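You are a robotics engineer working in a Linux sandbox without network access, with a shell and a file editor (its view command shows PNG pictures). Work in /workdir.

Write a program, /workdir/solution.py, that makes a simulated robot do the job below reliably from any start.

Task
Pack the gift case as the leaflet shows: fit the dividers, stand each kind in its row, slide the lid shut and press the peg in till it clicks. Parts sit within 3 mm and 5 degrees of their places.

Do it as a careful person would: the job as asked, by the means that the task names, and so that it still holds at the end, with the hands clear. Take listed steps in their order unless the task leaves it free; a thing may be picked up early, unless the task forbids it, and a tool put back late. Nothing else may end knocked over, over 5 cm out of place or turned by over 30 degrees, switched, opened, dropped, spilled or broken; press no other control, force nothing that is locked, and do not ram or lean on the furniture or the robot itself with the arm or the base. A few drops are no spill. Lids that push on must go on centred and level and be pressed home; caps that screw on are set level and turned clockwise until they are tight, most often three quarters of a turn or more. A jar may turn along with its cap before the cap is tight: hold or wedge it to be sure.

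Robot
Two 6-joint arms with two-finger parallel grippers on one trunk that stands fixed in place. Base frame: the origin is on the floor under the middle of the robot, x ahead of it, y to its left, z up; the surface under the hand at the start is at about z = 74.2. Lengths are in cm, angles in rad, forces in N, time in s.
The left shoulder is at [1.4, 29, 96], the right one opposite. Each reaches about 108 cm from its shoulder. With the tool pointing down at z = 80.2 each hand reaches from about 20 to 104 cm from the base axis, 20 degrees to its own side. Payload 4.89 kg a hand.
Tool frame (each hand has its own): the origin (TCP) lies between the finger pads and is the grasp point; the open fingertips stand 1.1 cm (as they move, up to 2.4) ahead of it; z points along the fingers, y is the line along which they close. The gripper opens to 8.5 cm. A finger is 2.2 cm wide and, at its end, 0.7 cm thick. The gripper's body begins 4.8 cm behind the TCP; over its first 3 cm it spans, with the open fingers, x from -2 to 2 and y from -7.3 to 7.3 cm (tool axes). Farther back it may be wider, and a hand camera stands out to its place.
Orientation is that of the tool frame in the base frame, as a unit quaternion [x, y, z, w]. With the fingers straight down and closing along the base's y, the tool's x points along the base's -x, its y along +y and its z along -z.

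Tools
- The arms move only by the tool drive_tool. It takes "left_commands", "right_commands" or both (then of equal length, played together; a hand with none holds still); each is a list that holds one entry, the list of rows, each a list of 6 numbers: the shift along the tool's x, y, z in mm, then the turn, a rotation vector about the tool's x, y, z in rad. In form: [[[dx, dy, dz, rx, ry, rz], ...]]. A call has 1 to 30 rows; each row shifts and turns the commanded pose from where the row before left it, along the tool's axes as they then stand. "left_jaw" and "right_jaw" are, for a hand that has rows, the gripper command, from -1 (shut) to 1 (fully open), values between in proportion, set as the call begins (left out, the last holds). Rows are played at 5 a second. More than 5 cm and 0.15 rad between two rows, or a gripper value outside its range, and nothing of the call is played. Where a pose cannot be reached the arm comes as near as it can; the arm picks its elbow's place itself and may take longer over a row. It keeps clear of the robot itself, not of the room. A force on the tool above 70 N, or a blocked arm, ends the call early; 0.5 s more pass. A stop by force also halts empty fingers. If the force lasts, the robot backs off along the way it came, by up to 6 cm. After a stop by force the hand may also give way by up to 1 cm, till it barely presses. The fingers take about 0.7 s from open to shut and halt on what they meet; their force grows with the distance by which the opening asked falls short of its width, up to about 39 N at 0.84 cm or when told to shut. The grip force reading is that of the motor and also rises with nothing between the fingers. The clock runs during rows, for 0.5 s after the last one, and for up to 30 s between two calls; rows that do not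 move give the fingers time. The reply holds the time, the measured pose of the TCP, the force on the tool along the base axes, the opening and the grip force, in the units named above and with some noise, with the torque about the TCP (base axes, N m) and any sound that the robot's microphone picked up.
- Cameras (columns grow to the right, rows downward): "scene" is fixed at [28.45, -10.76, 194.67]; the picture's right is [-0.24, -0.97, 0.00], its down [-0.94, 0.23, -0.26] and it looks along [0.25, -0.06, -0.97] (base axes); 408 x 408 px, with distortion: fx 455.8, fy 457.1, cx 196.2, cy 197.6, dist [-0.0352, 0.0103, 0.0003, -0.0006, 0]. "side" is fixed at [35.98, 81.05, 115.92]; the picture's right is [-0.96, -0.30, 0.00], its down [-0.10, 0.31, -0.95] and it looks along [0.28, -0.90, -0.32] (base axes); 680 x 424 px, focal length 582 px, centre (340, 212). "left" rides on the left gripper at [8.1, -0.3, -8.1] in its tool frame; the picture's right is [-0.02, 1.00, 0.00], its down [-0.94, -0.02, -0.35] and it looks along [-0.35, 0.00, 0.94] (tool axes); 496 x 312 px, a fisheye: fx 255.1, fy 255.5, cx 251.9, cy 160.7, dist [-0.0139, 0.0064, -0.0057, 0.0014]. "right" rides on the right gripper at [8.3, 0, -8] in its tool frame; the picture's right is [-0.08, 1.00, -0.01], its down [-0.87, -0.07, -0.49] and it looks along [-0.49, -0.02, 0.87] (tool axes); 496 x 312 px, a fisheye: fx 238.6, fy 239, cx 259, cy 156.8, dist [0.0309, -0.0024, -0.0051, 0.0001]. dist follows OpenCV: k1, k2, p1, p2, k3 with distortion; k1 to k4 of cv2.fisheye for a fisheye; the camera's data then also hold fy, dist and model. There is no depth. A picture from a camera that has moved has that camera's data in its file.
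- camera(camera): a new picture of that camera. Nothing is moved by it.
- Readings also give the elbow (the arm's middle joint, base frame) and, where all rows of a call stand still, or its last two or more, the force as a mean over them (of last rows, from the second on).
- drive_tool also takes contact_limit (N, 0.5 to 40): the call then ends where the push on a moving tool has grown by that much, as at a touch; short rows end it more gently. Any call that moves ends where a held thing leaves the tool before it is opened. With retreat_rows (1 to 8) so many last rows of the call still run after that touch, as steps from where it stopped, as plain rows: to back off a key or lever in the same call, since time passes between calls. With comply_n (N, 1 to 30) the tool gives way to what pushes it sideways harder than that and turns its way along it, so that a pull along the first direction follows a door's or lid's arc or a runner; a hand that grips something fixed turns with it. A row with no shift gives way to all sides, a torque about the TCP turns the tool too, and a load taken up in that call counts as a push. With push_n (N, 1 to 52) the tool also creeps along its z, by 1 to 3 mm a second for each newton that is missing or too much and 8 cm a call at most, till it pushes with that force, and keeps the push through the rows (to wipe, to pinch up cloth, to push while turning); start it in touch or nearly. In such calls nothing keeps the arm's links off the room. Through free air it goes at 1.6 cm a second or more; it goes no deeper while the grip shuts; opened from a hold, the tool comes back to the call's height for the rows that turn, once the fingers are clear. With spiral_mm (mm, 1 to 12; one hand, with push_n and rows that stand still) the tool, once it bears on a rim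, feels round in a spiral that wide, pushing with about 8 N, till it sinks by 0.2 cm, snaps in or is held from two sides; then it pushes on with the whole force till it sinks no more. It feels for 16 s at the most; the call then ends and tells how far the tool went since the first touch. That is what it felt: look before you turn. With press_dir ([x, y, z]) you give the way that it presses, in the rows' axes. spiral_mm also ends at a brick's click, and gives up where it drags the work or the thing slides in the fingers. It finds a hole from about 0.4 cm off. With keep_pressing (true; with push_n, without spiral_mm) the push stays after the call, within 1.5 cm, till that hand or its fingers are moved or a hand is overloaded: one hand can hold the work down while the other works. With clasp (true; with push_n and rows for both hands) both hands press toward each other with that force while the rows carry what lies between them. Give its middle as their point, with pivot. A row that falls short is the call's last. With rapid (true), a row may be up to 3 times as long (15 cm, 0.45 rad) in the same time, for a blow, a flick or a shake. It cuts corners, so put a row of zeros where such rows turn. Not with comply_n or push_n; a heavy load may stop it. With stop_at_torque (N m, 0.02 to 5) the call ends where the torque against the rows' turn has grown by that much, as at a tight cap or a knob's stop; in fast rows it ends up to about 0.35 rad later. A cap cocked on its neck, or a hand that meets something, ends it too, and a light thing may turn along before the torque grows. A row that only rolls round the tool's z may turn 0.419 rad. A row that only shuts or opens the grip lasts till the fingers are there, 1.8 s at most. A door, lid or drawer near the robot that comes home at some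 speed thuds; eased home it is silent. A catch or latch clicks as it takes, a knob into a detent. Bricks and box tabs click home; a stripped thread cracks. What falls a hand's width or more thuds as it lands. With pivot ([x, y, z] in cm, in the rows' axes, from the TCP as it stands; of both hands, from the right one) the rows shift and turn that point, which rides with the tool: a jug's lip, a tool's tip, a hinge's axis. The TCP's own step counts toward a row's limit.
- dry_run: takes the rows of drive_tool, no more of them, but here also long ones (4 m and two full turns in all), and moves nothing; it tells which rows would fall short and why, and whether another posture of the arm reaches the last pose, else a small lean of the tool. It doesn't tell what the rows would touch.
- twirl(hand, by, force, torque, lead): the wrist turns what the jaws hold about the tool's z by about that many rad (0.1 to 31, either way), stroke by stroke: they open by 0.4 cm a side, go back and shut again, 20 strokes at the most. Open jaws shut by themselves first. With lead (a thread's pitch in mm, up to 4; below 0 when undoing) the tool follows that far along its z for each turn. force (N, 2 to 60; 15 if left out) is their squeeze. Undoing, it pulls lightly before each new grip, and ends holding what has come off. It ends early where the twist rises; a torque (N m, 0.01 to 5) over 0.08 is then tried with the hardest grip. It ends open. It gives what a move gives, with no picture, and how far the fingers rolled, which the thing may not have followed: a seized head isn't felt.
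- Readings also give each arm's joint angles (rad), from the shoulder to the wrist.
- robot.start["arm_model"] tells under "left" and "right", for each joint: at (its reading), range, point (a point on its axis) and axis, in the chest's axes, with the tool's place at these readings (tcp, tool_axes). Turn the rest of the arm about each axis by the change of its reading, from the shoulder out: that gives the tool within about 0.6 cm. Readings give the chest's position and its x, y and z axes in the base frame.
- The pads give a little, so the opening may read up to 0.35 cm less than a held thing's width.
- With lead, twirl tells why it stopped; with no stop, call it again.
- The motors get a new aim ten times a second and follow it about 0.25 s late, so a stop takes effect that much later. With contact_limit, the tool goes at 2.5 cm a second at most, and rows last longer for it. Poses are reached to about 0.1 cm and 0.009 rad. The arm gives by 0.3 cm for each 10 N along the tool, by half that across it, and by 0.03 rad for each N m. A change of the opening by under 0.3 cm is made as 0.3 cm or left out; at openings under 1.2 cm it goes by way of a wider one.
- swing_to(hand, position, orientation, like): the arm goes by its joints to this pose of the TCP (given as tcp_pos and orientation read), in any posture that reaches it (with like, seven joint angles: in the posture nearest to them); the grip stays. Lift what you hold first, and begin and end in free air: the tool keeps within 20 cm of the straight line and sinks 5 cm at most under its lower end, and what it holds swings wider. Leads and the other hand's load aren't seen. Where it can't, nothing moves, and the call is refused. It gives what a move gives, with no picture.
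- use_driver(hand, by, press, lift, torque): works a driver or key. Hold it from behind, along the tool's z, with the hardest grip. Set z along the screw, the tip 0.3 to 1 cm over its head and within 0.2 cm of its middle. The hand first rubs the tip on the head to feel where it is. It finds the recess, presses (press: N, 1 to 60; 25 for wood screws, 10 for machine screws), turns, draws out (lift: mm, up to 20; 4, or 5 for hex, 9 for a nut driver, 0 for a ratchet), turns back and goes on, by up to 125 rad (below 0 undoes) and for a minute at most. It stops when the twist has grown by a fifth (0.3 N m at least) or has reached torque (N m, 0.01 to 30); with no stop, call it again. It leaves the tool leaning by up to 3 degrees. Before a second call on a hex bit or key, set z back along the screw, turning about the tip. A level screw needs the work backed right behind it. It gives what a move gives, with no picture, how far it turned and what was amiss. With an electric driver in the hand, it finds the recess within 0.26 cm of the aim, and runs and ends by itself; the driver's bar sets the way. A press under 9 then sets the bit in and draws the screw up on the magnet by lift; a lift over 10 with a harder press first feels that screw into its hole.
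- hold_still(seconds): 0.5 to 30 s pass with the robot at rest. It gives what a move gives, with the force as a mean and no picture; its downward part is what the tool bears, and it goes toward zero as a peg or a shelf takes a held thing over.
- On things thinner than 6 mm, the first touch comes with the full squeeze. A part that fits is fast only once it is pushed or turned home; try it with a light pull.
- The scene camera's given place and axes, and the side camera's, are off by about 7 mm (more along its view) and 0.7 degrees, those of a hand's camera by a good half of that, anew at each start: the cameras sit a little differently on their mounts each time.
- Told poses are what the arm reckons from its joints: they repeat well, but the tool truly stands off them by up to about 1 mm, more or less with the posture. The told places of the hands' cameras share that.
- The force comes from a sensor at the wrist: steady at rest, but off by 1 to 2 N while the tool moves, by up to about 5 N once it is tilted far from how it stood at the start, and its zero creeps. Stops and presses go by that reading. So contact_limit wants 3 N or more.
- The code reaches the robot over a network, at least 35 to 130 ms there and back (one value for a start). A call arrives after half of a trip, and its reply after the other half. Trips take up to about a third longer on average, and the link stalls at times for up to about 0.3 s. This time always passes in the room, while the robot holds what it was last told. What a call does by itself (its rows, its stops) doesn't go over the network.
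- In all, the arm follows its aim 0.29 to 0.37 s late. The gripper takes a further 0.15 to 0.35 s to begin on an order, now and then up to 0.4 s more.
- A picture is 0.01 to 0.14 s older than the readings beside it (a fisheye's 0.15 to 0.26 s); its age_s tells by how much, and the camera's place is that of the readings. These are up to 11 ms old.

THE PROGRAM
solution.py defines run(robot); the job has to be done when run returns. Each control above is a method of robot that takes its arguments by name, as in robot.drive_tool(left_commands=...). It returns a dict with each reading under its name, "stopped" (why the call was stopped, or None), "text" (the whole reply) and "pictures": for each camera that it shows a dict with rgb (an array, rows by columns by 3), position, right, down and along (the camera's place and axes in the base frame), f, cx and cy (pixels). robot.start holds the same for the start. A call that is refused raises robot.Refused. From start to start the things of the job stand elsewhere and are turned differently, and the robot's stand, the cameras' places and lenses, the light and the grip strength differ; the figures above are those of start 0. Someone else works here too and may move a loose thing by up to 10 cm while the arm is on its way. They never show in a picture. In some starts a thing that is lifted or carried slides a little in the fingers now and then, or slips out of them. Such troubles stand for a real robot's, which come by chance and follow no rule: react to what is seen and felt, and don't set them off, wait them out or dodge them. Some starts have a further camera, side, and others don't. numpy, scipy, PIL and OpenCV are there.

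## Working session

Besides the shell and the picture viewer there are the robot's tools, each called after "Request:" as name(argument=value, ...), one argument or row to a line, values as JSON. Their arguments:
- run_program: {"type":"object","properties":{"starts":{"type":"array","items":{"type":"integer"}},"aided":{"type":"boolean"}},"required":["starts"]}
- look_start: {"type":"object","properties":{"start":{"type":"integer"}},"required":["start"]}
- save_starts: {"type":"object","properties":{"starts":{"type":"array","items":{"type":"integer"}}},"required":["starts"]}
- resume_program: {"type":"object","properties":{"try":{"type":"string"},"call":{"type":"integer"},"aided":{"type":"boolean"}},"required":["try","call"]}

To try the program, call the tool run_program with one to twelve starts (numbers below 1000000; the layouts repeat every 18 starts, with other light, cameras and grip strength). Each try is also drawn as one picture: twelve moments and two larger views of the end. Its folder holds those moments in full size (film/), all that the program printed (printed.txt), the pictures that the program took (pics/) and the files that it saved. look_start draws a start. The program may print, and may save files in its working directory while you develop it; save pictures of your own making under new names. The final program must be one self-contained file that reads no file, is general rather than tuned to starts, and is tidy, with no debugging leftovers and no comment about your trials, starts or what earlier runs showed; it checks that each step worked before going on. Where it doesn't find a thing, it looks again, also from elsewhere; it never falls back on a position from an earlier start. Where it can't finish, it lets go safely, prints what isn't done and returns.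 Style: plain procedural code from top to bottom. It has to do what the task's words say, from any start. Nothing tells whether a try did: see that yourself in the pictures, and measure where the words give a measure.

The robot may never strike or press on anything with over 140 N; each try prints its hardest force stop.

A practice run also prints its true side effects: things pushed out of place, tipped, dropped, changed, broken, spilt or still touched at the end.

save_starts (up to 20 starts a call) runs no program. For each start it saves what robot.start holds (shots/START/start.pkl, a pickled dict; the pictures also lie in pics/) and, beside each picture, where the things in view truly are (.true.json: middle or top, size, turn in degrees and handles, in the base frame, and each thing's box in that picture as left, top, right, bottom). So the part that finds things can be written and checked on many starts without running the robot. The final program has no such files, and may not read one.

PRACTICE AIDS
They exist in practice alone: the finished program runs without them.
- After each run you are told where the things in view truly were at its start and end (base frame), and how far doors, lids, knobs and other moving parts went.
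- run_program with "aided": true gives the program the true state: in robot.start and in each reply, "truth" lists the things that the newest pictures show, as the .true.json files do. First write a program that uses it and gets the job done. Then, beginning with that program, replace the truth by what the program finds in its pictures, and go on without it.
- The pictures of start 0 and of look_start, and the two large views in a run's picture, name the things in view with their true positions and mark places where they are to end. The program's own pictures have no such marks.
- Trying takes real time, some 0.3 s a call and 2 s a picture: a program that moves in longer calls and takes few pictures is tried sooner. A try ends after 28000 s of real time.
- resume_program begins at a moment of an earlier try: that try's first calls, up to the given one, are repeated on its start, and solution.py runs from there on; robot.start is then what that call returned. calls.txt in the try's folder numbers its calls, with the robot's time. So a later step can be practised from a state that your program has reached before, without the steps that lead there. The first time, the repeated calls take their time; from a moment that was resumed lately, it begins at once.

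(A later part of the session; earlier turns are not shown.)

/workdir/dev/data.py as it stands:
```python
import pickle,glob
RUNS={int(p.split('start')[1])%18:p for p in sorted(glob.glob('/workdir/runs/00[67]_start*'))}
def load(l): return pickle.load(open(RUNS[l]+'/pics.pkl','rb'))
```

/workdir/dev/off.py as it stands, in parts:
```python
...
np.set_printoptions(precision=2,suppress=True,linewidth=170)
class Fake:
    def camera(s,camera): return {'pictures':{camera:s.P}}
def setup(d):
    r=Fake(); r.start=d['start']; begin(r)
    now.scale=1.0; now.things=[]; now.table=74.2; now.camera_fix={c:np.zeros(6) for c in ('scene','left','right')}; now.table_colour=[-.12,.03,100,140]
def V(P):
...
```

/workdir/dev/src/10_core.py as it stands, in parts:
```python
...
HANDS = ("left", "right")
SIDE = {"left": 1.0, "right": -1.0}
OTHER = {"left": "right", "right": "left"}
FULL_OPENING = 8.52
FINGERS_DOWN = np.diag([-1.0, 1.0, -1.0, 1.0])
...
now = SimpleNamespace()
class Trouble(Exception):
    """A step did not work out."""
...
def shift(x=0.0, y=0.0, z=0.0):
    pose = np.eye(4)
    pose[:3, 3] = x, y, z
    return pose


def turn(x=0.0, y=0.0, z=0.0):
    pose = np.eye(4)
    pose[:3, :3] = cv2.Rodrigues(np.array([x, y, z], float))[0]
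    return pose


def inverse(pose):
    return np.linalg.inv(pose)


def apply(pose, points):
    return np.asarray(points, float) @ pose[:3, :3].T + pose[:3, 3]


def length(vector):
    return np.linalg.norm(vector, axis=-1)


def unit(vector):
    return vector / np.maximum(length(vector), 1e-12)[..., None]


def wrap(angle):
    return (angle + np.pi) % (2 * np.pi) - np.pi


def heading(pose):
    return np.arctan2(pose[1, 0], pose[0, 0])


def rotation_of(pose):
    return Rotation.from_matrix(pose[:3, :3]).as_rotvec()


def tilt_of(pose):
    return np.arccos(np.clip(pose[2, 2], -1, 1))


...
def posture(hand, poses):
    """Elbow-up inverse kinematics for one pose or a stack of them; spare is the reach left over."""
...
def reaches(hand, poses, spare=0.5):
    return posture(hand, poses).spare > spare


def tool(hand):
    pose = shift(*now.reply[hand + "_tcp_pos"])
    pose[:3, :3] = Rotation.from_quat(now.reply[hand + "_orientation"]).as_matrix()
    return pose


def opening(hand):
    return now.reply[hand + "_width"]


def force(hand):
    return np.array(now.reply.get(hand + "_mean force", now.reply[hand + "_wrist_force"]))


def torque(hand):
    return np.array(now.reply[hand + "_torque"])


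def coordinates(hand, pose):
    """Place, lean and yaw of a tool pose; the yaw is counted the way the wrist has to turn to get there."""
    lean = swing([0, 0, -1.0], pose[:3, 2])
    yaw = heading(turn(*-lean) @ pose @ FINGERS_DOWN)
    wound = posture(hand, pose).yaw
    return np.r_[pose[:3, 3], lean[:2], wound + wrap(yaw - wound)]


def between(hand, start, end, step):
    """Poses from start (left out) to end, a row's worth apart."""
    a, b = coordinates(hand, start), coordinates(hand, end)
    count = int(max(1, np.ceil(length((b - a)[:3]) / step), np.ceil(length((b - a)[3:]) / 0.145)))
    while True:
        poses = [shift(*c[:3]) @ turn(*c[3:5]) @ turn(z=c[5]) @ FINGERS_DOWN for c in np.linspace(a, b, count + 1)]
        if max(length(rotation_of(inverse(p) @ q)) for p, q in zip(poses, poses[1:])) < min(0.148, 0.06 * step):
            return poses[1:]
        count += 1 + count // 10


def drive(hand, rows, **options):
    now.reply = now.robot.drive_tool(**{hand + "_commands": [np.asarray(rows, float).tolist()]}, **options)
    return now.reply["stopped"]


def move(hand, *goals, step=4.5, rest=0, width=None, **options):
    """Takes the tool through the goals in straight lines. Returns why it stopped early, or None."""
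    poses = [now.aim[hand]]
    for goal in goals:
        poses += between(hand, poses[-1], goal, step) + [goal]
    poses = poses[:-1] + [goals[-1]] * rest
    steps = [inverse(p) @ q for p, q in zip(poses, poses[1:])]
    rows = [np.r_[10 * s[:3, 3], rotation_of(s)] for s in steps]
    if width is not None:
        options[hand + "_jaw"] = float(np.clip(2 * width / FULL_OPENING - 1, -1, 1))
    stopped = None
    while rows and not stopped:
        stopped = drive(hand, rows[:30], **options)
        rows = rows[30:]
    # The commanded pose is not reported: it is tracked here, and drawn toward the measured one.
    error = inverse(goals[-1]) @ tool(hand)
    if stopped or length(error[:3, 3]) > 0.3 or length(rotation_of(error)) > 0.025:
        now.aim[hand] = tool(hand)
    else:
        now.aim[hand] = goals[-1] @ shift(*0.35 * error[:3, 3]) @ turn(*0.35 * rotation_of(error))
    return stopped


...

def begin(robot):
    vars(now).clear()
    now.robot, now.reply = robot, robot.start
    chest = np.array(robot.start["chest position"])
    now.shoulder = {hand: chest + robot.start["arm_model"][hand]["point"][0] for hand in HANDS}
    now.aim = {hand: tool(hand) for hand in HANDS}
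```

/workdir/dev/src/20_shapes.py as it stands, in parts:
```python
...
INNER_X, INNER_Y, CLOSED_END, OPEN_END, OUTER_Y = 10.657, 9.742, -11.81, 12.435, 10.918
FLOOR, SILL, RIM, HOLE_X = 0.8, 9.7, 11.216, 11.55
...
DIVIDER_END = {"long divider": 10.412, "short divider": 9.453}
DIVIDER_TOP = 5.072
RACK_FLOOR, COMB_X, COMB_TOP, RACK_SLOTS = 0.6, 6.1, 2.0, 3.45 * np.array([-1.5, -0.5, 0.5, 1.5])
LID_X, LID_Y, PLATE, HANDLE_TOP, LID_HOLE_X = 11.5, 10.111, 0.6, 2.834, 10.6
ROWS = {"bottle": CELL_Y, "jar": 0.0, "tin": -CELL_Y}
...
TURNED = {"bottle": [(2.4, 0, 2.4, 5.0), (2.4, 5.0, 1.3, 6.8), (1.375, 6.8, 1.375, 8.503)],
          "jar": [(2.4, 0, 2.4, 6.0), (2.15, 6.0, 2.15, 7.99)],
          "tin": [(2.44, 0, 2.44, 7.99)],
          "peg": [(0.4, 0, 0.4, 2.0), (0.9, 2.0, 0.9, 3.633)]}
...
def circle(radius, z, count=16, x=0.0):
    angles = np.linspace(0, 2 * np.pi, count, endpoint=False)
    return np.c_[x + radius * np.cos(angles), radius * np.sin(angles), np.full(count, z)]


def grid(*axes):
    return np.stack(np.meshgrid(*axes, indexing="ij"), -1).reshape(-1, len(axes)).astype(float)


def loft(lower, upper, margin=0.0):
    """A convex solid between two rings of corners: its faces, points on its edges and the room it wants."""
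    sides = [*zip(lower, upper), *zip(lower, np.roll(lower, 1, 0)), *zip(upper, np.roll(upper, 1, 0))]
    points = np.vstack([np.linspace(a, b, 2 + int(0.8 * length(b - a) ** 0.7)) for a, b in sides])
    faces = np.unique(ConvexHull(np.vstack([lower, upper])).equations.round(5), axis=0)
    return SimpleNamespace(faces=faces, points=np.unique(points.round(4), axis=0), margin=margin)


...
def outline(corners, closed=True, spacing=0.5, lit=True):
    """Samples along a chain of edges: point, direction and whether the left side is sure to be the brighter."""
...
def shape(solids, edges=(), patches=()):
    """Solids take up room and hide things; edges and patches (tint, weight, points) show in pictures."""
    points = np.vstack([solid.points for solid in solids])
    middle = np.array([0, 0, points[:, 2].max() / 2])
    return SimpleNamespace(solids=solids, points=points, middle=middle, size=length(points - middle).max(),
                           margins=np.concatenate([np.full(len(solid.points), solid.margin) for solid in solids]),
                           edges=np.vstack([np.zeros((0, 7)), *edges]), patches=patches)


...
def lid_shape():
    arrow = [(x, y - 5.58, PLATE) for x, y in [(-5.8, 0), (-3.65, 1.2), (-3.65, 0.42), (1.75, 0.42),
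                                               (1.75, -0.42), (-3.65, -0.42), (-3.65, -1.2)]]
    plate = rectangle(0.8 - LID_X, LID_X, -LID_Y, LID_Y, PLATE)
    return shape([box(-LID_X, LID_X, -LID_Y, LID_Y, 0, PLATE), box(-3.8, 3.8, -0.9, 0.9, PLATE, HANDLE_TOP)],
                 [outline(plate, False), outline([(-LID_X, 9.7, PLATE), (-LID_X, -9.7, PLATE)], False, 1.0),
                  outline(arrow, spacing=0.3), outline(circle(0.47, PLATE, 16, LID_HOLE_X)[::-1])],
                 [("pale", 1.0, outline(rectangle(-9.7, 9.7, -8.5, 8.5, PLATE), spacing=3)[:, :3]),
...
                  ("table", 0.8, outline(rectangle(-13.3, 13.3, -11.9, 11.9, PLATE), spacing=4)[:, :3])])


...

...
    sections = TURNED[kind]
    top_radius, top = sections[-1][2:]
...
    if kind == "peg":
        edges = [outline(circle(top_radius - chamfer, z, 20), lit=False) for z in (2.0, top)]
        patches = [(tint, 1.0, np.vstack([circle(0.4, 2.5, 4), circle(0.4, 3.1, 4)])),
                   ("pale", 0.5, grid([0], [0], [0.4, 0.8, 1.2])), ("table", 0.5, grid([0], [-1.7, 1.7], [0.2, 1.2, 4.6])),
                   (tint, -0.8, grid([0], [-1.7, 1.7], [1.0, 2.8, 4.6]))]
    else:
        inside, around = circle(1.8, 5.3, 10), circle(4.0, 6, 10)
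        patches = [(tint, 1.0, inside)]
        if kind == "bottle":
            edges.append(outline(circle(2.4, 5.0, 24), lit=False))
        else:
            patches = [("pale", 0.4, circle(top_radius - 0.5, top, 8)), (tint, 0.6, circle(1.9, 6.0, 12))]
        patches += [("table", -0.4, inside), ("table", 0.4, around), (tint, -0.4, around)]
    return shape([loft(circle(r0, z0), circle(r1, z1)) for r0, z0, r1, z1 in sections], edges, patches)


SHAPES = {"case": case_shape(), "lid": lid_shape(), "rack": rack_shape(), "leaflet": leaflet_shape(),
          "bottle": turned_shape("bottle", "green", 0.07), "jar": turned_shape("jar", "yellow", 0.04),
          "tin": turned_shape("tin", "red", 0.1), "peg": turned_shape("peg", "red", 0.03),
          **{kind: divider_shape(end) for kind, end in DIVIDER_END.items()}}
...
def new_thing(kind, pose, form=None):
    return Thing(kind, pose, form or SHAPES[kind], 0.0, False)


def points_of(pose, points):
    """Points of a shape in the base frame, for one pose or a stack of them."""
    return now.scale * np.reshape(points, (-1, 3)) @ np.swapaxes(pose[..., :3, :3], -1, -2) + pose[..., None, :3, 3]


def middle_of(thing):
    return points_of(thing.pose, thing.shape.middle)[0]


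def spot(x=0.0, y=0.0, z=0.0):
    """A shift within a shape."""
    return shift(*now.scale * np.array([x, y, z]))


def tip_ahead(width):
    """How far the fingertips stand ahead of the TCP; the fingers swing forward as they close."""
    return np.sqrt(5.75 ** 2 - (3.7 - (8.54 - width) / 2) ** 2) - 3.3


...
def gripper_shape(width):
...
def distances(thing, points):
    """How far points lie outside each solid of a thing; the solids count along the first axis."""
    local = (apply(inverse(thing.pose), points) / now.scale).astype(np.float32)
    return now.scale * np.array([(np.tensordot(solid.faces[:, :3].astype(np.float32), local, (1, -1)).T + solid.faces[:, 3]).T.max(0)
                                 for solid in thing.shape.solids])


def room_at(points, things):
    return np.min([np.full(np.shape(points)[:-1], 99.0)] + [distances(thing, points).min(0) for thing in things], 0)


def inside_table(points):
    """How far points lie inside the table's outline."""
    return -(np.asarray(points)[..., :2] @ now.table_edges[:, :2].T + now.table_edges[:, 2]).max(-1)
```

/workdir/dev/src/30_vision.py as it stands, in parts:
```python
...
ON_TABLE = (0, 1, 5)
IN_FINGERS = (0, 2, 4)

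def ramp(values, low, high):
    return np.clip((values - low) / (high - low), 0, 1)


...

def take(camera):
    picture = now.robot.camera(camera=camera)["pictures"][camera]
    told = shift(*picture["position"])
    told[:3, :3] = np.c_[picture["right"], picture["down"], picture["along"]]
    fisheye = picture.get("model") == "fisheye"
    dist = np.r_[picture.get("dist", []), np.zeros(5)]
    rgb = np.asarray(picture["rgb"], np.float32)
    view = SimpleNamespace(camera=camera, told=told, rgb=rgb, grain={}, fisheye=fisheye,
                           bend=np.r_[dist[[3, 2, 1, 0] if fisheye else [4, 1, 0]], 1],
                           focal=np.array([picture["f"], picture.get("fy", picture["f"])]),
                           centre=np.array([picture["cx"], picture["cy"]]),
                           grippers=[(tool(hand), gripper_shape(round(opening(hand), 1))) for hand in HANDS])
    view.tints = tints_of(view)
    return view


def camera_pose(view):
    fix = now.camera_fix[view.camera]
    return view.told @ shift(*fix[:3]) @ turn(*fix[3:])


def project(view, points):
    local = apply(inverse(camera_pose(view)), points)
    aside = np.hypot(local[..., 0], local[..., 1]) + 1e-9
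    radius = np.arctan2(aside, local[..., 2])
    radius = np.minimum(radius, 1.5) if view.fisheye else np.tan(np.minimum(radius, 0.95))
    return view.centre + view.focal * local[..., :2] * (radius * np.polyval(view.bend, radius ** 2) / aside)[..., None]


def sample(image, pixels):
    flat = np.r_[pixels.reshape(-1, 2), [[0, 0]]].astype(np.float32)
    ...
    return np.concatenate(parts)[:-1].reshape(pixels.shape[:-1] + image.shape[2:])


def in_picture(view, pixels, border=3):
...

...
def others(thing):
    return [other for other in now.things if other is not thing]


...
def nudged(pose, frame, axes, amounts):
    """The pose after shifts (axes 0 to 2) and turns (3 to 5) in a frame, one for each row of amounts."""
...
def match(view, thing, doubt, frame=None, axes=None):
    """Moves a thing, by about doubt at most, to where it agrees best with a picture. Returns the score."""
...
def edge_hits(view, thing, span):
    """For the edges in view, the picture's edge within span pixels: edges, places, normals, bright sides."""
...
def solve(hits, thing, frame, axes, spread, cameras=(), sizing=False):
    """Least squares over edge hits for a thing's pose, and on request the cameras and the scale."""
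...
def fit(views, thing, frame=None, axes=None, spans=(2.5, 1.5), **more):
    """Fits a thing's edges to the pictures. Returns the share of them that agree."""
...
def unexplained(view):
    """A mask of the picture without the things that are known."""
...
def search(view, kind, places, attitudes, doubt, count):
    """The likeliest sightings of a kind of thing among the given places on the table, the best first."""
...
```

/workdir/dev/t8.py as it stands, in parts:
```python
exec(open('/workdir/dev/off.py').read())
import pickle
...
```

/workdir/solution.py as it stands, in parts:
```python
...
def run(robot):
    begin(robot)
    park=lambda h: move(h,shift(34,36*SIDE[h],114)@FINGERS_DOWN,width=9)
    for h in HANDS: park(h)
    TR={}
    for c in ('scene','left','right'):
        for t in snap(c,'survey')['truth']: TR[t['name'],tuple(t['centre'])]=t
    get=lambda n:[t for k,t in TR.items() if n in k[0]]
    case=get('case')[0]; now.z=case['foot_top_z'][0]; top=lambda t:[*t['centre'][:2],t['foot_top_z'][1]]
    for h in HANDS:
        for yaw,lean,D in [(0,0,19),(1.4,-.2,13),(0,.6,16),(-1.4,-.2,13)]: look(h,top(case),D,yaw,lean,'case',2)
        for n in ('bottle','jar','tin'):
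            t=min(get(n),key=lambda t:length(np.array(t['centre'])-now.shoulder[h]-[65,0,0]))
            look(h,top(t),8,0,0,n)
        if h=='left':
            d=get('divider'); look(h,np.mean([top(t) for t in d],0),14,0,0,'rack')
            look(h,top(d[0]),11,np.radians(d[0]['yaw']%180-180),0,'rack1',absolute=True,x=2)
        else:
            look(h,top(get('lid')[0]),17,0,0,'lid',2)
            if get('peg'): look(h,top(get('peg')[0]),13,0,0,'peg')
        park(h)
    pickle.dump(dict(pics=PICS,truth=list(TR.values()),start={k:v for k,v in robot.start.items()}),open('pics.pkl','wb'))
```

View /workdir/v/a.png

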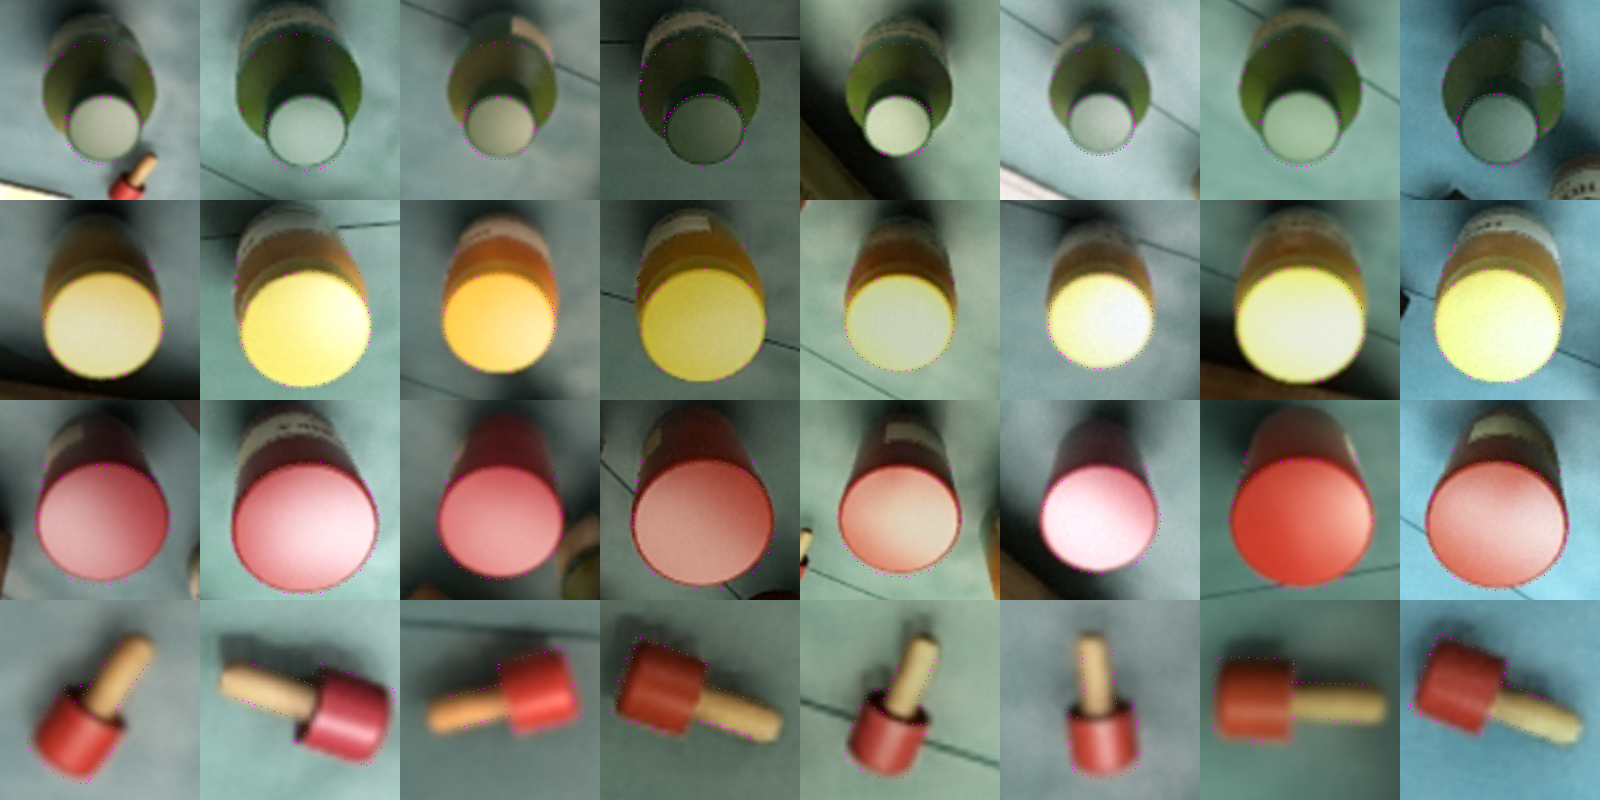

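```bash
cd /workdir && python3 - <<'E'
p='dev/src/20_shapes.py'; s=open(p).read()
s=s.replace('''                  ("pale", -0.6, grid([-2, 0, 2], [0], [1.7])),
                  ("pale", -0.3, grid([-4.5, -4, -2, 0], [-5.58], [PLATE])),
                  ("pale", -0.6, outline(''','''                  ("dark", 0.3, grid([-2, 0, 2], [0], [1.7])),
                  ("dark", 0.2, grid([-4.5, -4, -2, 0], [-5.58], [PLATE])),
                  ("table", 0.8, outline(''')
s=s.replace("edges = [outline(circle(top_radius, top, 48), lit=False)]",'edges = [outline(circle(top_radius - chamfer, top, 48), lit=False)]').replace("def turned_shape(kind, tint):","def turned_shape(kind, tint, chamfer):").replace("circle(0.9, z, 20)","circle(top_radius - chamfer, z, 20)")
s=s.replace('"green")','"green", 0.07)').replace('"yellow")','"yellow", 0.04)').replace('("tin", "red")','("tin", "red", 0.1)').replace('("peg", "red")','("peg", "red", 0.03)')
open(p,'w').write(s)
E
python3 dev/t8.py $(seq 0 17) | cut -c1-45 | paste - - -; python3 dev/t10.py | sed 's/ other [0-9. ]*//g'
```

```text
0 q0.91 lid 4.05/3.32 (0.3 0) leaflet 3.22/2.	1 q0.90 lid 4.04/3.34 (0.1 0) leaflet 3.06/2.	2 q0.92 lid 4.08/3.32 (0.1 -0) leaflet 2.93/2
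3 q0.91 lid 3.96/3.25 (0.1 0) leaflet 3.07/1.	4 q0.90 lid 3.98/3.29 (0.1 -1) leaflet 3.06/2	5 q0.94 lid 4.04/3.31 (0.2 -0) leaflet 2.61/2
6 q0.94 lid 4.13/3.33 (0.1 0) leaflet 3.20/2.	7 q0.90 lid 4.05/3.30 (0.1 -0) leaflet 3.26/2	8 q0.94 lid 4.06/3.34 (0.4 1) leaflet 3.07/2.
9 q0.90 lid 4.04/3.30 (0.5 0) leaflet 2.82/2.	10 q0.96 lid 4.01/3.32 (0.2 -0) leaflet 3.11/	11 q0.90 lid 3.92/3.17 (0.2 0) leaflet 2.78/1
12 q0.98 lid 4.00/3.31 (0.3 -0) leaflet 3.39/	13 q0.97 lid 4.04/3.30 (0.2 -1) leaflet 3.01/	14 q0.94 lid 4.07/3.32 (0.2 0) leaflet 2.91/2
15 q0.97 lid 4.05/3.31 (0.0 -0) leaflet 2.99/	16 q0.91 lid 4.09/3.30 (0.3 0) leaflet 2.85/1	17 q0.95 lid 3.65/3.07 (0.2 -0) leaflet 3.22/
 0 | bottle 1.82 0.59 e0.08| jar 1.84 0.85 e0.06| tin 2.03 0.69 e0.19| peg 2.55 0.56 e0.20
 1 | bottle 1.69 0.55 e0.14| jar 2.02 0.83 e0.06| tin 1.87 0.75 e0.12| peg 2.57 0.74 e0.05
 2 | bottle 1.68 0.51 e0.11| jar 1.90 0.87 e0.01| tin 2.08 0.71 e0.10| peg 2.56 0.55 e0.08
 3 | bottle 1.55 0.71 e0.08| jar 1.96 0.81 e0.06| tin 2.10 0.72 e0.15| peg 2.56 0.69 e0.05
 4 | bottle 1.52 0.59 e0.16| jar 2.09 0.87 e0.05| tin 2.07 0.82 e0.04| peg 2.56 0.67 e0.10
 5 | bottle 1.85 0.57 e0.04| jar 1.72 0.83 e0.14| tin 2.00 0.60 e0.13| peg 2.58 0.65 e0.14
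 6 | bottle 1.88 0.60 e0.14| jar 2.22 0.82 e0.01| tin 2.10 0.74 e0.12| peg 2.62 0.67 e0.02
 7 | bottle 1.95 0.48 e0.02| jar 1.74 0.85 e0.02| tin 2.00 0.72 e0.14| peg 2.60 0.75 e0.08
 8 | bottle 1.59 0.64 e0.09| jar 1.69 0.75 e0.07| tin 1.88 0.66 e0.12| peg 2.61 0.63 e0.01
 9 | bottle 1.97 0.63 e0.02| jar 1.63 0.79 e0.10| tin 1.94 0.71 e0.10| peg 2.48 0.78 e0.13
10 | bottle 1.77 0.60 e0.10| jar 1.80 0.85 e0.07| tin 1.86 0.69 e0.12| peg 2.59 0.63 e0.11
11 | bottle 1.96 0.62 e0.04| jar 1.89 0.78 e0.12| tin 2.11 0.71 e0.16| peg 2.64 0.60 e0.12
12 | bottle 1.75 0.59 e0.03| jar 1.86 0.80 e0.07| tin 2.15 0.78 e0.05| peg 2.51 0.74 e0.01
13 | bottle 1.51 0.68 e0.12| jar 1.85 0.86 e0.08| tin 1.80 0.68 e0.07| peg 2.45 0.51 e0.09
14 | bottle 1.83 0.54 e0.12| jar 2.05 0.83 e0.06| tin 2.11 0.60 e0.09| peg 2.57 0.70 e0.04
15 | bottle 1.75 0.57 e0.06| jar 1.87 0.78 e0.04| tin 1.93 0.78 e0.12| peg 2.12 0.59 e0.04
16 | bottle 1.61 0.53 e0.10| jar 2.02 0.76 e0.01| tin 1.91 0.80 e0.03| peg 2.71 0.62 e0.11
17 | bottle 1.55 0.59 e0.11| jar 1.82 0.79 e0.03| peg 2.38 0.59 e0.02
```

```bash
cd /workdir
python3 - <<'E'
p='/workdir/dev/src/10_core.py'; s=open(p).read()
s=s.replace("    return np.r_[pose[:3, 3], lean[:2], wound + wrap(yaw - wound)]","    return np.r_[pose[:3, 3], apply(turn(z=-yaw), lean)[:2], wound + wrap(yaw - wound)]")
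s=s.replace("turn(*c[3:5]) @ turn(z=c[5]) @","turn(z=c[5]) @ turn(*c[3:5]) @")
s=s.replace('''def tool(hand):''','''def within_reach(hand, pose, pivot=None):
    """The pose, leant back toward the shoulder about a pivot as far as the arm needs."""
    pivot = pose[:3, 3] if pivot is None else pivot
    axis = unit(np.cross(pivot - now.shoulder[hand], [0, 0, 1]))
    leant = np.array([shift(*pivot) @ turn(*lean * axis) @ shift(*-pivot) @ pose for lean in np.arange(0, 0.9, 0.03)])
    return leant[np.argmax(reaches(hand, leant))]


def tool(hand):''')
s=s.replace('''def begin(robot):''','''def settle(seconds=0.6):
    now.reply = now.robot.hold_still(seconds=seconds)


def begin(robot):''')
s=s.rstrip()+'''
    now.camera_fix = {camera: np.zeros(6) for camera in ("scene",) + HANDS}
    now.scale, now.table, now.table_colour = 1.0, 74.2, (3.0, 0.03, 100, 140)
    now.things, now.case, now.held = [], None, None

'''
open(p,'w').write(s)
p='/workdir/dev/src/30_vision.py'; s=open(p).read()
s=s.replace("def take(camera):\n","def take(camera):\n    settle()\n")
open(p,'w').write(s)
p='/workdir/dev/off.py'; s=open(p).read()
s=s.replace("class Fake:\n","class Fake:\n    def hold_still(s,seconds): return s.P['last']\n")
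s='\n'.join(l for l in s.split('\n') if not l.startswith('    now.scale=1.0'))
open(p,'w').write(s)
E
cat > dev/src/40_plan.py <<'E'

# ---------------------------------------------------------------- planning

APPROACH = 3.3


def crowding(points, margins, things, least=0.1):
    """A cost for each set of points that grows as they near the things or the table, and is infinite on touch."""
    points = points.astype(np.float32)
    gaps = [(points[..., 2] - margins).min(1) - now.table + 0.1]
    for thing in things:
        corners = points_of(thing.pose, thing.shape.points)
        low, high = corners.min(0) - 2.5, corners.max(0) + 2.5
        which, index = np.nonzero(points[..., 2] < high[2] + margins)
        near, spare = points[which, index], margins[index]
        close = ((near[:, :2] > low[:2] - spare[:, None]) & (near[:, :2] < high[:2] + spare[:, None])).all(1)
        if close.any():
            for solid, gap in zip(thing.shape.solids, distances(thing, near[close])):
                gaps.append(np.full(len(points), 9.0))
                np.minimum.at(gaps[-1], which[close], gap - spare[close] - solid.margin)
    return np.where(np.min(gaps, 0) > least, (2.5 * ramp(np.array(gaps), 1.2, 0) ** 3).sum(0), np.inf)


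def hand_crowding(hand, poses, width, things, load=(), **limit):
    """The crowding of gripper, wrist and forearm, and of any points that ride with the tool."""
    form, arm = gripper_shape(round(float(width), 1)), posture(hand, poses)
    carried = np.vstack([form.points, np.reshape(load, (-1, 3))])
    joints = np.stack([arm.wrist, arm.knuckle, arm.forearm_end, (2 * arm.forearm_end + arm.elbow) / 3], 1)
    return crowding(np.concatenate([points_of(poses, carried / now.scale), joints], 1),
                    np.r_[form.margins, np.zeros(len(load)), np.full(4, 7.0)], things, **limit)


def grips_for(kind):
    """Ways to hold a kind of thing: the tool's pose on it, the width there, and how awkward that is."""
    grips = []

    def add(top, width, depth, pitches, offsets=(0,), awkward=0.0):
        for pitch, offset in grid(sorted({*pitches, *np.negative(pitches)}), offsets):
            pad = top @ shift(z=1.1 * (np.cos(pitch) + 0.7 * np.sin(abs(pitch))) - depth * now.scale) @ turn(y=pitch)
            grips.append((pad @ FINGERS_DOWN @ shift(offset, 0, 1.1 - tip_ahead(width * now.scale)), width * now.scale,
                          awkward + abs(pitch) + pitch ** 2 + 1.5 * offset ** 2))

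    if kind in ROWS:
        radius, top = TURNED[kind][-1][2:]
        for depth, awkward in {"bottle": [(1.5, 0)], "jar": [(1.25, 0)], "tin": [(1.9, 0), (1.5, 0.2), (1.2, 0.6)]}[kind]:
            add(spot(z=top), 2 * radius, depth, (0, 0.14), (-0.65, -0.35, 0, 0.35, 0.65), awkward)
            add(spot(z=top), 2 * radius, depth, (0.3, 0.55, 0.8), awkward=awkward)
    elif kind in DIVIDER_END:
        add(spot(-1.0, 0, DIVIDER_TOP), 0.3, 2.4, (0, 0.2, 0.4))
    elif kind == "lid":
        for yaw in (0, np.pi):
            add(spot(z=HANDLE_TOP) @ turn(z=yaw), 1.8, 1.8, (0, 0.25, 0.5, 0.75))
            if 7.6 * now.scale < FULL_OPENING - 0.5:
                add(spot(z=HANDLE_TOP) @ turn(z=yaw + np.pi / 2), 7.6, 1.7, (0.3, 0.55, 0.8), awkward=2.0)
    elif kind == "case":
        for yaw in (0, np.pi):
            add(spot((CLOSED_END - INNER_X) / 2, 0, RIM) @ turn(z=yaw + np.pi / 2), 1.17, 3.2, (0, 0.3, 0.6))
            for y in (-1, 1):
                add(spot(0, y * (INNER_Y + OUTER_Y) / 2, RIM) @ turn(z=yaw), 1.17, 3.2, (0, 0.3, 0.6))
    elif kind == "rack":
        for x, y, yaw in grid([-COMB_X, COMB_X], [-3.45, 0, 3.45], [-np.pi / 2, np.pi / 2]):
            add(spot(x, y, COMB_TOP) @ turn(z=yaw), 1.6, 0.95, (0, 0.25, 0.5))
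    else:
        # Only a corner of the pads can reach the head of a peg that lies on the table.
        for pitch, yaw in [(0.55, np.pi), (0.7, np.pi), (0.87, 0), (1.02, 0), (np.pi / 2, 0), (np.pi / 2, np.pi)]:
            beyond, width = 0.9 * now.scale - 0.2, 1.8 * now.scale
            along, corner = (beyond / np.tan(2 * pitch), 1.1) if pitch < 1.5 else (0, 0)
            pose = shift(-beyond, 0, 2.85 * now.scale - along) @ turn(y=pitch) @ shift(corner) @ turn(z=yaw) @ FINGERS_DOWN
            grips.append((pose @ shift(z=-tip_ahead(width)), width, 0.0))
    return [np.array(column) for column in zip(*grips)]


def spins_of(kind):
    """The turns about a thing's own axis that leave it as it was."""
    count = 72 if kind in TURNED else 2 if kind in DIVIDER_END else 1
    return np.array([turn(z=angle) for angle in np.arange(count) * 2 * np.pi / count])


def efforts(hand, tools, widths, slack, rise, things):
    """What it costs to stand at each tool pose (grips by spins) with the jaws open by slack, and to rise from it."""
    arm = posture(hand, tools)
    spare = np.minimum(arm.spare, posture(hand, shift(z=rise) @ tools).spare)
    turning = abs(arm.yaw - posture(hand, now.aim[hand]).yaw)
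    cost = 1.5 / (1 + abs(spare)) + 0.05 * arm.roll ** 2 + 0.12 * turning + 2 * ramp(abs(arm.roll), 2.6, 3.0)
    cost[(spare < 0.4) | (abs(tools[..., 2, 1]) > 0.05) | (tools[..., 2, 2] > -0.45)] = np.inf
    for width in np.unique(widths):
        chosen = np.isfinite(cost) & (widths == width)[:, None]
        wide = min(width + slack, FULL_OPENING)
        if chosen.any():
            cost[chosen] += hand_crowding(hand, tools[chosen] @ shift(z=tip_ahead(width) - tip_ahead(wide)), wide, things)
    return cost


def rise_from(thing, pose):
    """How far a thing at this pose has to be lifted straight up."""
    x, y, z = apply(inverse(now.case.pose), pose[:3, 3]) / now.scale
    boxed_in = thing is not now.case and abs(x) < INNER_X and abs(y) < INNER_Y
    return (RIM - z) * now.scale + 1.5 if boxed_in else APPROACH


def best_plan(thing, goals, start=None, hands=HANDS, without=()):
    """The easiest way for one hand to take a thing to one of the goals in one grip, or None."""
    start = thing.pose if start is None else start
    grips, widths, awkward = grips_for(thing.kind)
    holds = spins_of(thing.kind) @ grips[:, None]
    around = [other for other in others(thing) if other not in without]
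    rows, slacks, plans = np.arange(len(grips)), (2.4, 1.4, 0.7), []
    for hand in hands:
        picks = np.array([efforts(hand, start @ holds, widths, slack, rise_from(thing, start), around) + 0.8 / slack
                          for slack in slacks])
        for goal in goals if np.isfinite(picks).any() else ():
            places = efforts(hand, goal @ holds, widths, 0.4, rise_from(thing, goal), around)
            costs = awkward + picks.min((0, 2)) + places.min(1)
            grip = np.argmin(costs)
            slack, spin = np.unravel_index(np.argmin(picks[:, grip]), picks[:, grip].shape)
            plans.append(SimpleNamespace(cost=costs[grip], hand=hand, width=widths[grip], slack=slacks[slack], goal=goal,
                                         hold=holds[grip, spin], final_hold=holds[grip, np.argmin(places[grip])]))
    return min((plan for plan in plans if np.isfinite(plan.cost)), key=lambda plan: plan.cost, default=None)


def resting_pose(kind, lying=False):
    """How a kind of thing rests on a surface through the origin."""
    if kind == "peg" or lying:
        return spot(z=max(section[0] for section in TURNED[kind])) @ turn(y=np.pi / 2) @ spot(*-SHAPES[kind].middle)
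    return np.eye(4)


def free_places(thing, keep_clear=()):
    """Poses on the bare table with room for a thing, the handiest for both arms first."""
    yaws = [0] if thing.kind in ROWS else np.arange(0, 6.2, np.pi / 4)
    poses = nudged(shift(z=now.table) @ resting_pose(thing.kind), np.eye(4), ON_TABLE,
                   grid(np.arange(35, 100, 2.5), np.arange(-70, 70, 2.5), yaws))
    points = points_of(poses, thing.shape.points[::2])
    room = room_at(points, others(thing) + list(keep_clear)).min(1)
    fits = (room > 1.5) & (inside_table(points).min(1) > 1.5)
    if thing.kind == "lid":
        fits &= room_at(points_of(poses, grid(range(-9, 10, 3), range(-9, 10, 3), [0.5])), others(thing)).min(1) > 2
    reach = np.max([length(poses[:, :2, 3] - now.shoulder[hand][:2]) for hand in HANDS], 0)
    cost = np.maximum(reach, 80) + 0.15 * length(poses[:, :3, 3] - thing.pose[:3, 3]) - 3 * np.minimum(room, 4)
    return poses[fits][np.argsort(cost[fits])]


# ---------------------------------------------------------------- getting about

def parking_place(hand):
    return shift(34, 36 * SIDE[hand], now.table + 40) @ FINGERS_DOWN


def travel(hand, goal, width=None):
    """Up, across over everything and down to the goal; the last part feels its way."""
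    held = now.held if now.held and now.held.hand == hand else None
    load = points_of(held.pose, held.thing.shape.points) if held else np.zeros((0, 3))
    things = others(held.thing if held else None)
    wide = max(opening(hand), width or 0)
    carried = np.vstack([gripper_shape(round(min(opening(hand), wide if width is None else width), 1)).points, load])
    safe = now.table + RIM * now.scale + 1.2

    def raised(pose, more=0.0, nearer=0.0):
        inward = nearer * unit((now.shoulder[hand] - pose[:3, 3])[:2])
        return within_reach(hand, shift(*inward, max(0, safe + more - apply(pose, carried)[:, 2].min())) @ pose)

    start, routes = now.aim[hand], []
    for more, nearer in [(0, 0), (2, 0), (2, 6), (4, 14), (9, 22)]:
        route = [raised(start), raised(start, more, nearer), raised(goal, more, nearer), raised(goal)]
        poses = np.array([pose for a, b in zip(route, route[1:]) for pose in between(hand, a, b, 4.5)])
        cost = np.minimum(hand_crowding(hand, poses, min(wide, FULL_OPENING), things, load), 20)
        routes.append((cost.sum() + 100 * (~reaches(hand, poses, 0.15)).sum() + 0.1 * (more + nearer), route))
    route = min(routes, key=lambda route: route[0])[1]
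    stopped = move(hand, route[0]) or move(hand, *route[1:], width=width) or move(hand, goal, step=1.0, contact_limit=7)
    if stopped:
        raise Trouble("the %s hand was stopped on its way: %s" % (hand, stopped))


def park(*hands):
    for hand in hands:
        if length((now.aim[hand] - parking_place(hand))[:3, 3]) > 3:
            travel(hand, parking_place(hand))


def look_at(hand, point, distance, yaw=0.0, lean=0.0, aside=0.0):
    """A picture of a point from a hand that stands a distance off it, or None if the hand can't stand there."""
    out = point - now.shoulder[hand]
    pose = shift(*point) @ turn(z=np.arctan2(out[1], out[0])) @ turn(y=-lean) @ turn(z=yaw) @ FINGERS_DOWN
    pose = within_reach(hand, pose @ shift(0, aside, -distance), point)
    if not reaches(hand, pose) or np.isinf(hand_crowding(hand, pose[None], FULL_OPENING, now.things, least=1.0)):
        return None
    park(OTHER[hand])
    travel(hand, pose, FULL_OPENING)
    return take(hand)

E
cat > dev/src/50_find.py <<'E'

# ---------------------------------------------------------------- finding things

# How many there are of each kind, and the score from which a sighting counts.
WANTED = {"lid": (1, 2.6), "leaflet": (1, 2.0), "rack": (1, 1.3),
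          "bottle": (3, 1.95), "jar": (3, 2.0), "tin": (3, 2.0), "peg": (1, 2.45)}


def all_of(kind):
    return [thing for thing in now.things if thing.kind == kind]


def loose(kind):
    return [thing for thing in all_of(kind) if not thing.packed]


def sightings(view, kind, near=None, lying=False):
    """Candidates for a kind of thing on the free parts of the table, or only of those near a point."""
    size = SHAPES[kind].size
    step = 1.3 if size > 8 else 0.5
    places = grid(np.arange(15, 135, step), np.arange(-110, 90, step), [now.table])
    places = places[inside_table(places) > -4] if near is None else places[length((places - near)[:, :2]) < 14]
    places = places[room_at(places, now.things) > 0.2]
    rest = resting_pose(kind, lying)
    yaws = {"leaflet": np.arange(-1.3, 1.3, 0.12), "rack": np.arange(0, 3.1, np.pi / 18)}.get(kind, np.arange(0, 6.2, np.pi / 18))
    yaws = yaws if kind not in TURNED else yaws[::2] if tilt_of(rest) else [0]
    return search(view, kind, places, [turn(z=yaw) @ rest for yaw in yaws], 1.2 * step + 0.2, 12 if near is None else 5)


def map_table(view):
    """Finds the table's outline. Returns a plan of cells and which of them show something other than bare table."""
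    cells = grid(np.arange(5, 165, 0.5), np.arange(-130, 110, 0.5), [now.table]).reshape(320, 480, 3)
    pixels, eye = project(view, cells), camera_pose(view)[:3, 3]
    seen, rays = in_picture(view, pixels), unit(cells - eye)
    for hand in HANDS:
        arm = posture(hand, tool(hand))
        for point in outline([tool(hand)[:3, 3], arm.wrist, arm.knuckle, arm.forearm_end, arm.elbow], False, 6)[:, :3]:
            seen &= (rays @ (point - eye)) ** 2 < length(point - eye) ** 2 - 10 ** 2
    bare = cv2.medianBlur(np.uint8(sample(view.tints["table"], pixels) > 0.6), 5)
    _, labels, stats, _ = cv2.connectedComponentsWithStats(cv2.morphologyEx(bare * seen, cv2.MORPH_OPEN, np.ones((5, 5))))
    top = (labels > 0) & (stats[labels, cv2.CC_STAT_AREA] > 400) & np.isin(labels, labels[length(cells - now.case.pose[:3, 3]) < 28])
    now.table_edges = ConvexHull(cells[top][:, :2]).equations
    now.table_corners = cv2.boxPoints(cv2.minAreaRect(np.float32(cells[top][:, :2])))
    return cells, seen & (bare == 0) & (inside_table(cells) > 1)


def note_clutter(view, cells, covered):
    """Whatever else stands on the table is an obstacle, taken to be a little taller than it is wide."""
    odd = np.uint8(covered & (sample(unexplained(view), project(view, cells)) > 0))
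    count, labels = cv2.connectedComponents(cv2.morphologyEx(odd, cv2.MORPH_OPEN, np.ones((4, 4))))
    for label in range(1, count):
        blob = cells[labels == label]
        (x, y), radius = cv2.minEnclosingCircle(np.float32(blob[:, :2]))
        if room_at(blob, now.things).max() > 2.5 and radius < 12:
            form = shape([loft(circle(radius + 0.3, 0), circle(radius + 0.3, 2.2 * radius), 0.3)])
            now.things.append(new_thing("clutter", shift(x, y, now.table), form))


def admit(candidates):
    """Takes in the good sightings of things that are still missing."""
    for thing in sorted(candidates, key=lambda thing: -thing.score):
        count, needed = WANTED[thing.kind]
        if thing.score > needed and len(all_of(thing.kind)) < count and room_at(middle_of(thing), now.things) > 0.8:
            now.things.append(thing)
            if thing.kind == "rack":
                now.things += [new_thing("long divider", thing.pose @ spot(0, y, RACK_FLOOR)) for y in RACK_SLOTS]


def missing():
    return [kind for kind in WANTED if len(all_of(kind)) < WANTED[kind][0]]


def survey():
    """Takes stock of the table with the scene camera, both arms out of the way."""
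    park(*HANDS)
    view = take("scene")
    now.things = [now.case]
    cells, covered = map_table(view)
    for kinds in (["lid"], ["leaflet"], ["rack"], ROWS, ["peg"]):
        admit([thing for kind in kinds if kind in missing() for thing in sightings(view, kind)])
    note_clutter(view, cells, covered)


def find_case():
    """The case as the scene camera shows it, not yet sure of its size or of which end is open."""
    park(*HANDS)
    places = grid(np.arange(35, 125, 1.5), np.arange(-90, 70, 1.5), [now.table])
    found = search(take("scene"), "case", places, [turn(z=yaw) for yaw in np.arange(0, 3.1, np.pi / 18)], 1.5, 10)
    if not found:
        raise Trouble("the case is not to be seen")
    now.case = found[0]


def traced(view, pose):
    """A stand-in for the case that is fitted freely to one picture."""
    stand_in = new_thing("case", pose)
    stand_in.score = match(view, stand_in, 2.4, axes=STANDING)
    fit([view], stand_in, axes=range(6), spans=(4, 2.5, 1.5))
    return stand_in


def calibrate():
    """Looks at the case from many sides: that gives its pose and size, and how each camera sits on its mount."""
    case = now.case
    top = points_of(case.pose, [0, 0, RIM])[0]
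    stands = [(19, 0, 0, 0), (17, 0, 0, -12), (17, 0, 0, 12), (13, 1.4, -0.2, 0), (16, 0, 0.6, 0), (9, 0, 0, 0), (13, -1.4, -0.2, 0)]
    views = [view for hand in HANDS[::-1] for stand in stands if (view := look_at(hand, top, *stand))]
    if len(views) < 4:
        raise Trouble("the case is out of reach")
    ways_round = [case.pose @ turn(z=quarter * np.pi / 2) for quarter in range(4)]
    case.pose = max(ways_round, key=lambda pose: traced(views[0], pose).score + traced(views[-1], pose).score)
    solve([edge_hits(view, traced(view, case.pose), 1.5) for view in views], case, case.pose, STANDING, 4, HANDS, True)
    fit(views, case, axes=STANDING, cameras=HANDS, sizing=True)
    for hand in HANDS[::-1]:
        fit([view for view in views if view.camera == hand] or views, case, axes=STANDING, cameras=[hand])
    now.table = case.pose[2, 3]
    park(*HANDS)
    view, stand_in = take("scene"), new_thing("case", case.pose)
    match(view, stand_in, 3.5)
    solve([edge_hits(view, stand_in, 2)], case, case.pose, (), 1, ["scene"])

E
python3 - <<'E'
p='/workdir/dev/src/30_vision.py'; s=open(p).read()
s=s.replace("IN_FINGERS =","STANDING = (0, 1, 2, 5)\nIN_FINGERS =")
s=s.replace('''    return [other for other in now.things if other is not thing]''','''    return [other for other in now.things if other is not thing and not (thing and other.kind == thing.kind == "case")]''')
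open(p,'w').write(s)
p='/workdir/dev/src/10_core.py'; s=open(p).read()
s=s.replace('''        poses += between(hand, poses[-1], goal, step) + [goal]
    poses = poses[:-1] + [goals[-1]] * rest
''','''        if abs(goal - poses[-1]).max() > 1e-4:
            poses += between(hand, poses[-1], goal, step)
    poses += [goals[-1]] * max(rest, width is not None and len(poses) < 2)
''')
open(p,'w').write(s)
E
cat > dev/debug.py <<'E'

# ======== development hooks (not part of the final program)
import pickle as _pk, time as _time, traceback as _tb
np.set_printoptions(precision=2, suppress=True, linewidth=170)
_L = open('log.txt', 'w'); _PICS = []; _TR = {}
def log(*a): print('%6.1f' % now.reply.get('time', 0), *[('%.2f' % x if isinstance(x, (float, np.floating)) else x) for x in a], file=_L, flush=True)
def _state():
    return dict(scale=now.scale, table=now.table, camera_fix=dict(now.camera_fix), table_edges=getattr(now, 'table_edges', None), table_colour=now.table_colour,
                things=[(t.kind, t.pose, t.packed, t.shape if t.kind not in SHAPES else None) for t in now.things], held=now.held and (now.held.hand, now.held.thing.kind, now.held.pose))
class _R:
    def __init__(s, r): s.r = r; s.start = r.start; s.Refused = r.Refused
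    def __getattr__(s, n):
        def f(**k):
            r = getattr(s.r, n)(**k)
            if n == 'camera':
                P = dict(r['pictures'][k['camera']]); P.pop('rgb')
                P.update(cam=k['camera'], last={a: b for a, b in now.reply.items() if a not in ('pictures', 'text', 'truth')}, truth=r.get('truth'), state=_state())
                _PICS.append(P); _TR['t'] = r.get('truth') or []
            else:
                if r.get('stopped'): log('   STOP', r['stopped'][:110], *[np.array(r[h + '_wrist_force']) for h in HANDS if h + '_commands' in k])
                for key in r:
                    if 'sound' in key or 'heard' in key: log('   SOUND', key, r[key])
            return r
        return f
def _err(t, pose=None):
    pose = t.pose if pose is None else pose
    c = points_of(pose, t.shape.middle + [.312 * (t.kind == 'case'), 0, 0])[0]
    T = [u for u in _TR.get('t', []) if t.kind in u['name'].replace('sliding', '')]
    if not T: return 'at %s' % c
    u = min(T, key=lambda u: length(c - u['centre']))
    yaw = '' if t.kind in TURNED else ' yaw %.1f' % np.degrees(wrap(2 * (heading(pose) - np.radians(u['yaw']))) / 2)
    return 'err %s%s tilt %.1f/%s' % (c - u['centre'], yaw, np.degrees(tilt_of(pose)), u['tilt'])
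def _hook(name, after=None, before=None):
    if name not in globals(): return
    f = globals()[name]
    def g(*a, **k):
        if before: before(*a, **k)
        r = f(*a, **k)
        if after: after(r, *a, **k)
        return r
    globals()[name] = g
def _ti(s, *a): Exception.__init__(s, *a); log('!! TROUBLE', *a, '(pic %d)' % (len(_PICS) - 1))
Trouble.__init__ = _ti
_hook('calibrate', lambda r: log('calibrated', '%.4f' % now.scale, now.table, _err(now.case), *[now.camera_fix[h] * [1, 1, 1, 57, 57, 57] for h in HANDS]))
_hook('survey', lambda r, *a, **k: log('survey pic', len(_PICS) - 1, ' '.join('%s(%.0f,%.0f|%.1f)' % (t.kind[:4], *t.pose[:2, 3], t.score or t.shape.size) for t in now.things if not t.packed), 'missing', missing()))
_hook('locate', lambda r, v, t, *a, **k: log('  locate', t.kind, v.camera, 'pic', len(_PICS) - 1, r, t.score, _err(t)))
_hook('locate_case', lambda r, v, *a, **k: log('  case', v.camera, 'pic', len(_PICS) - 1, now.case.score, _err(now.case)))
_hook('fetch', lambda r, t, *a, **k: log(' fetched', t.kind, r.hand, 'cost', r.cost, 'w', r.width, opening(r.hand), 'slack', r.slack, 'hold', inverse(r.hold)[:3, 3], 'lean', tilt_of(r.hold @ FINGERS_DOWN)), lambda t, *a, **k: log('FETCH', t.kind, t.pose[:2, 3]))
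_hook('check_load', lambda r, v, *a, **k: log('  load pic', len(_PICS) - 1, 'slid', (inverse(now.held.taken) @ now.held.pose)[:3, 3], rotation_of(inverse(now.held.taken) @ now.held.pose) * 57, now.held.thing.score, _err(now.held.thing), force(v.camera)))
_hook('lower', lambda r, h, *a, **k: log('  lower', r, force(h), torque(h)))
_run = run
def run(robot):
    t0 = _time.process_time()
    try: _run(_R(robot))
    except Exception: log(_tb.format_exc()); print(_tb.format_exc()[-600:])
    log('END cpu', _time.process_time() - t0)
    _pk.dump(dict(pics=_PICS, state=_state(), start={k: v for k, v in robot.start.items() if k != 'pictures'}), open('pics.pkl', 'wb'))
E
cat > dev/build.sh <<'E'
#!/bin/bash
# build.sh [final | extra files...]
cd /workdir
if [ "$1" = final ]; then cat dev/src/*.py > solution.py; else cat dev/src/*.py "$@" dev/debug.py > solution.py; fi
python3 -m py_compile solution.py && wc -l solution.py
E
chmod +x dev/build.sh
cat > dev/x1.py <<'E'
def run(robot):
    begin(robot)
    find_case(); survey(); calibrate(); survey()
E
dev/build.sh dev/x1.py
```

```text
1036 solution.py
```

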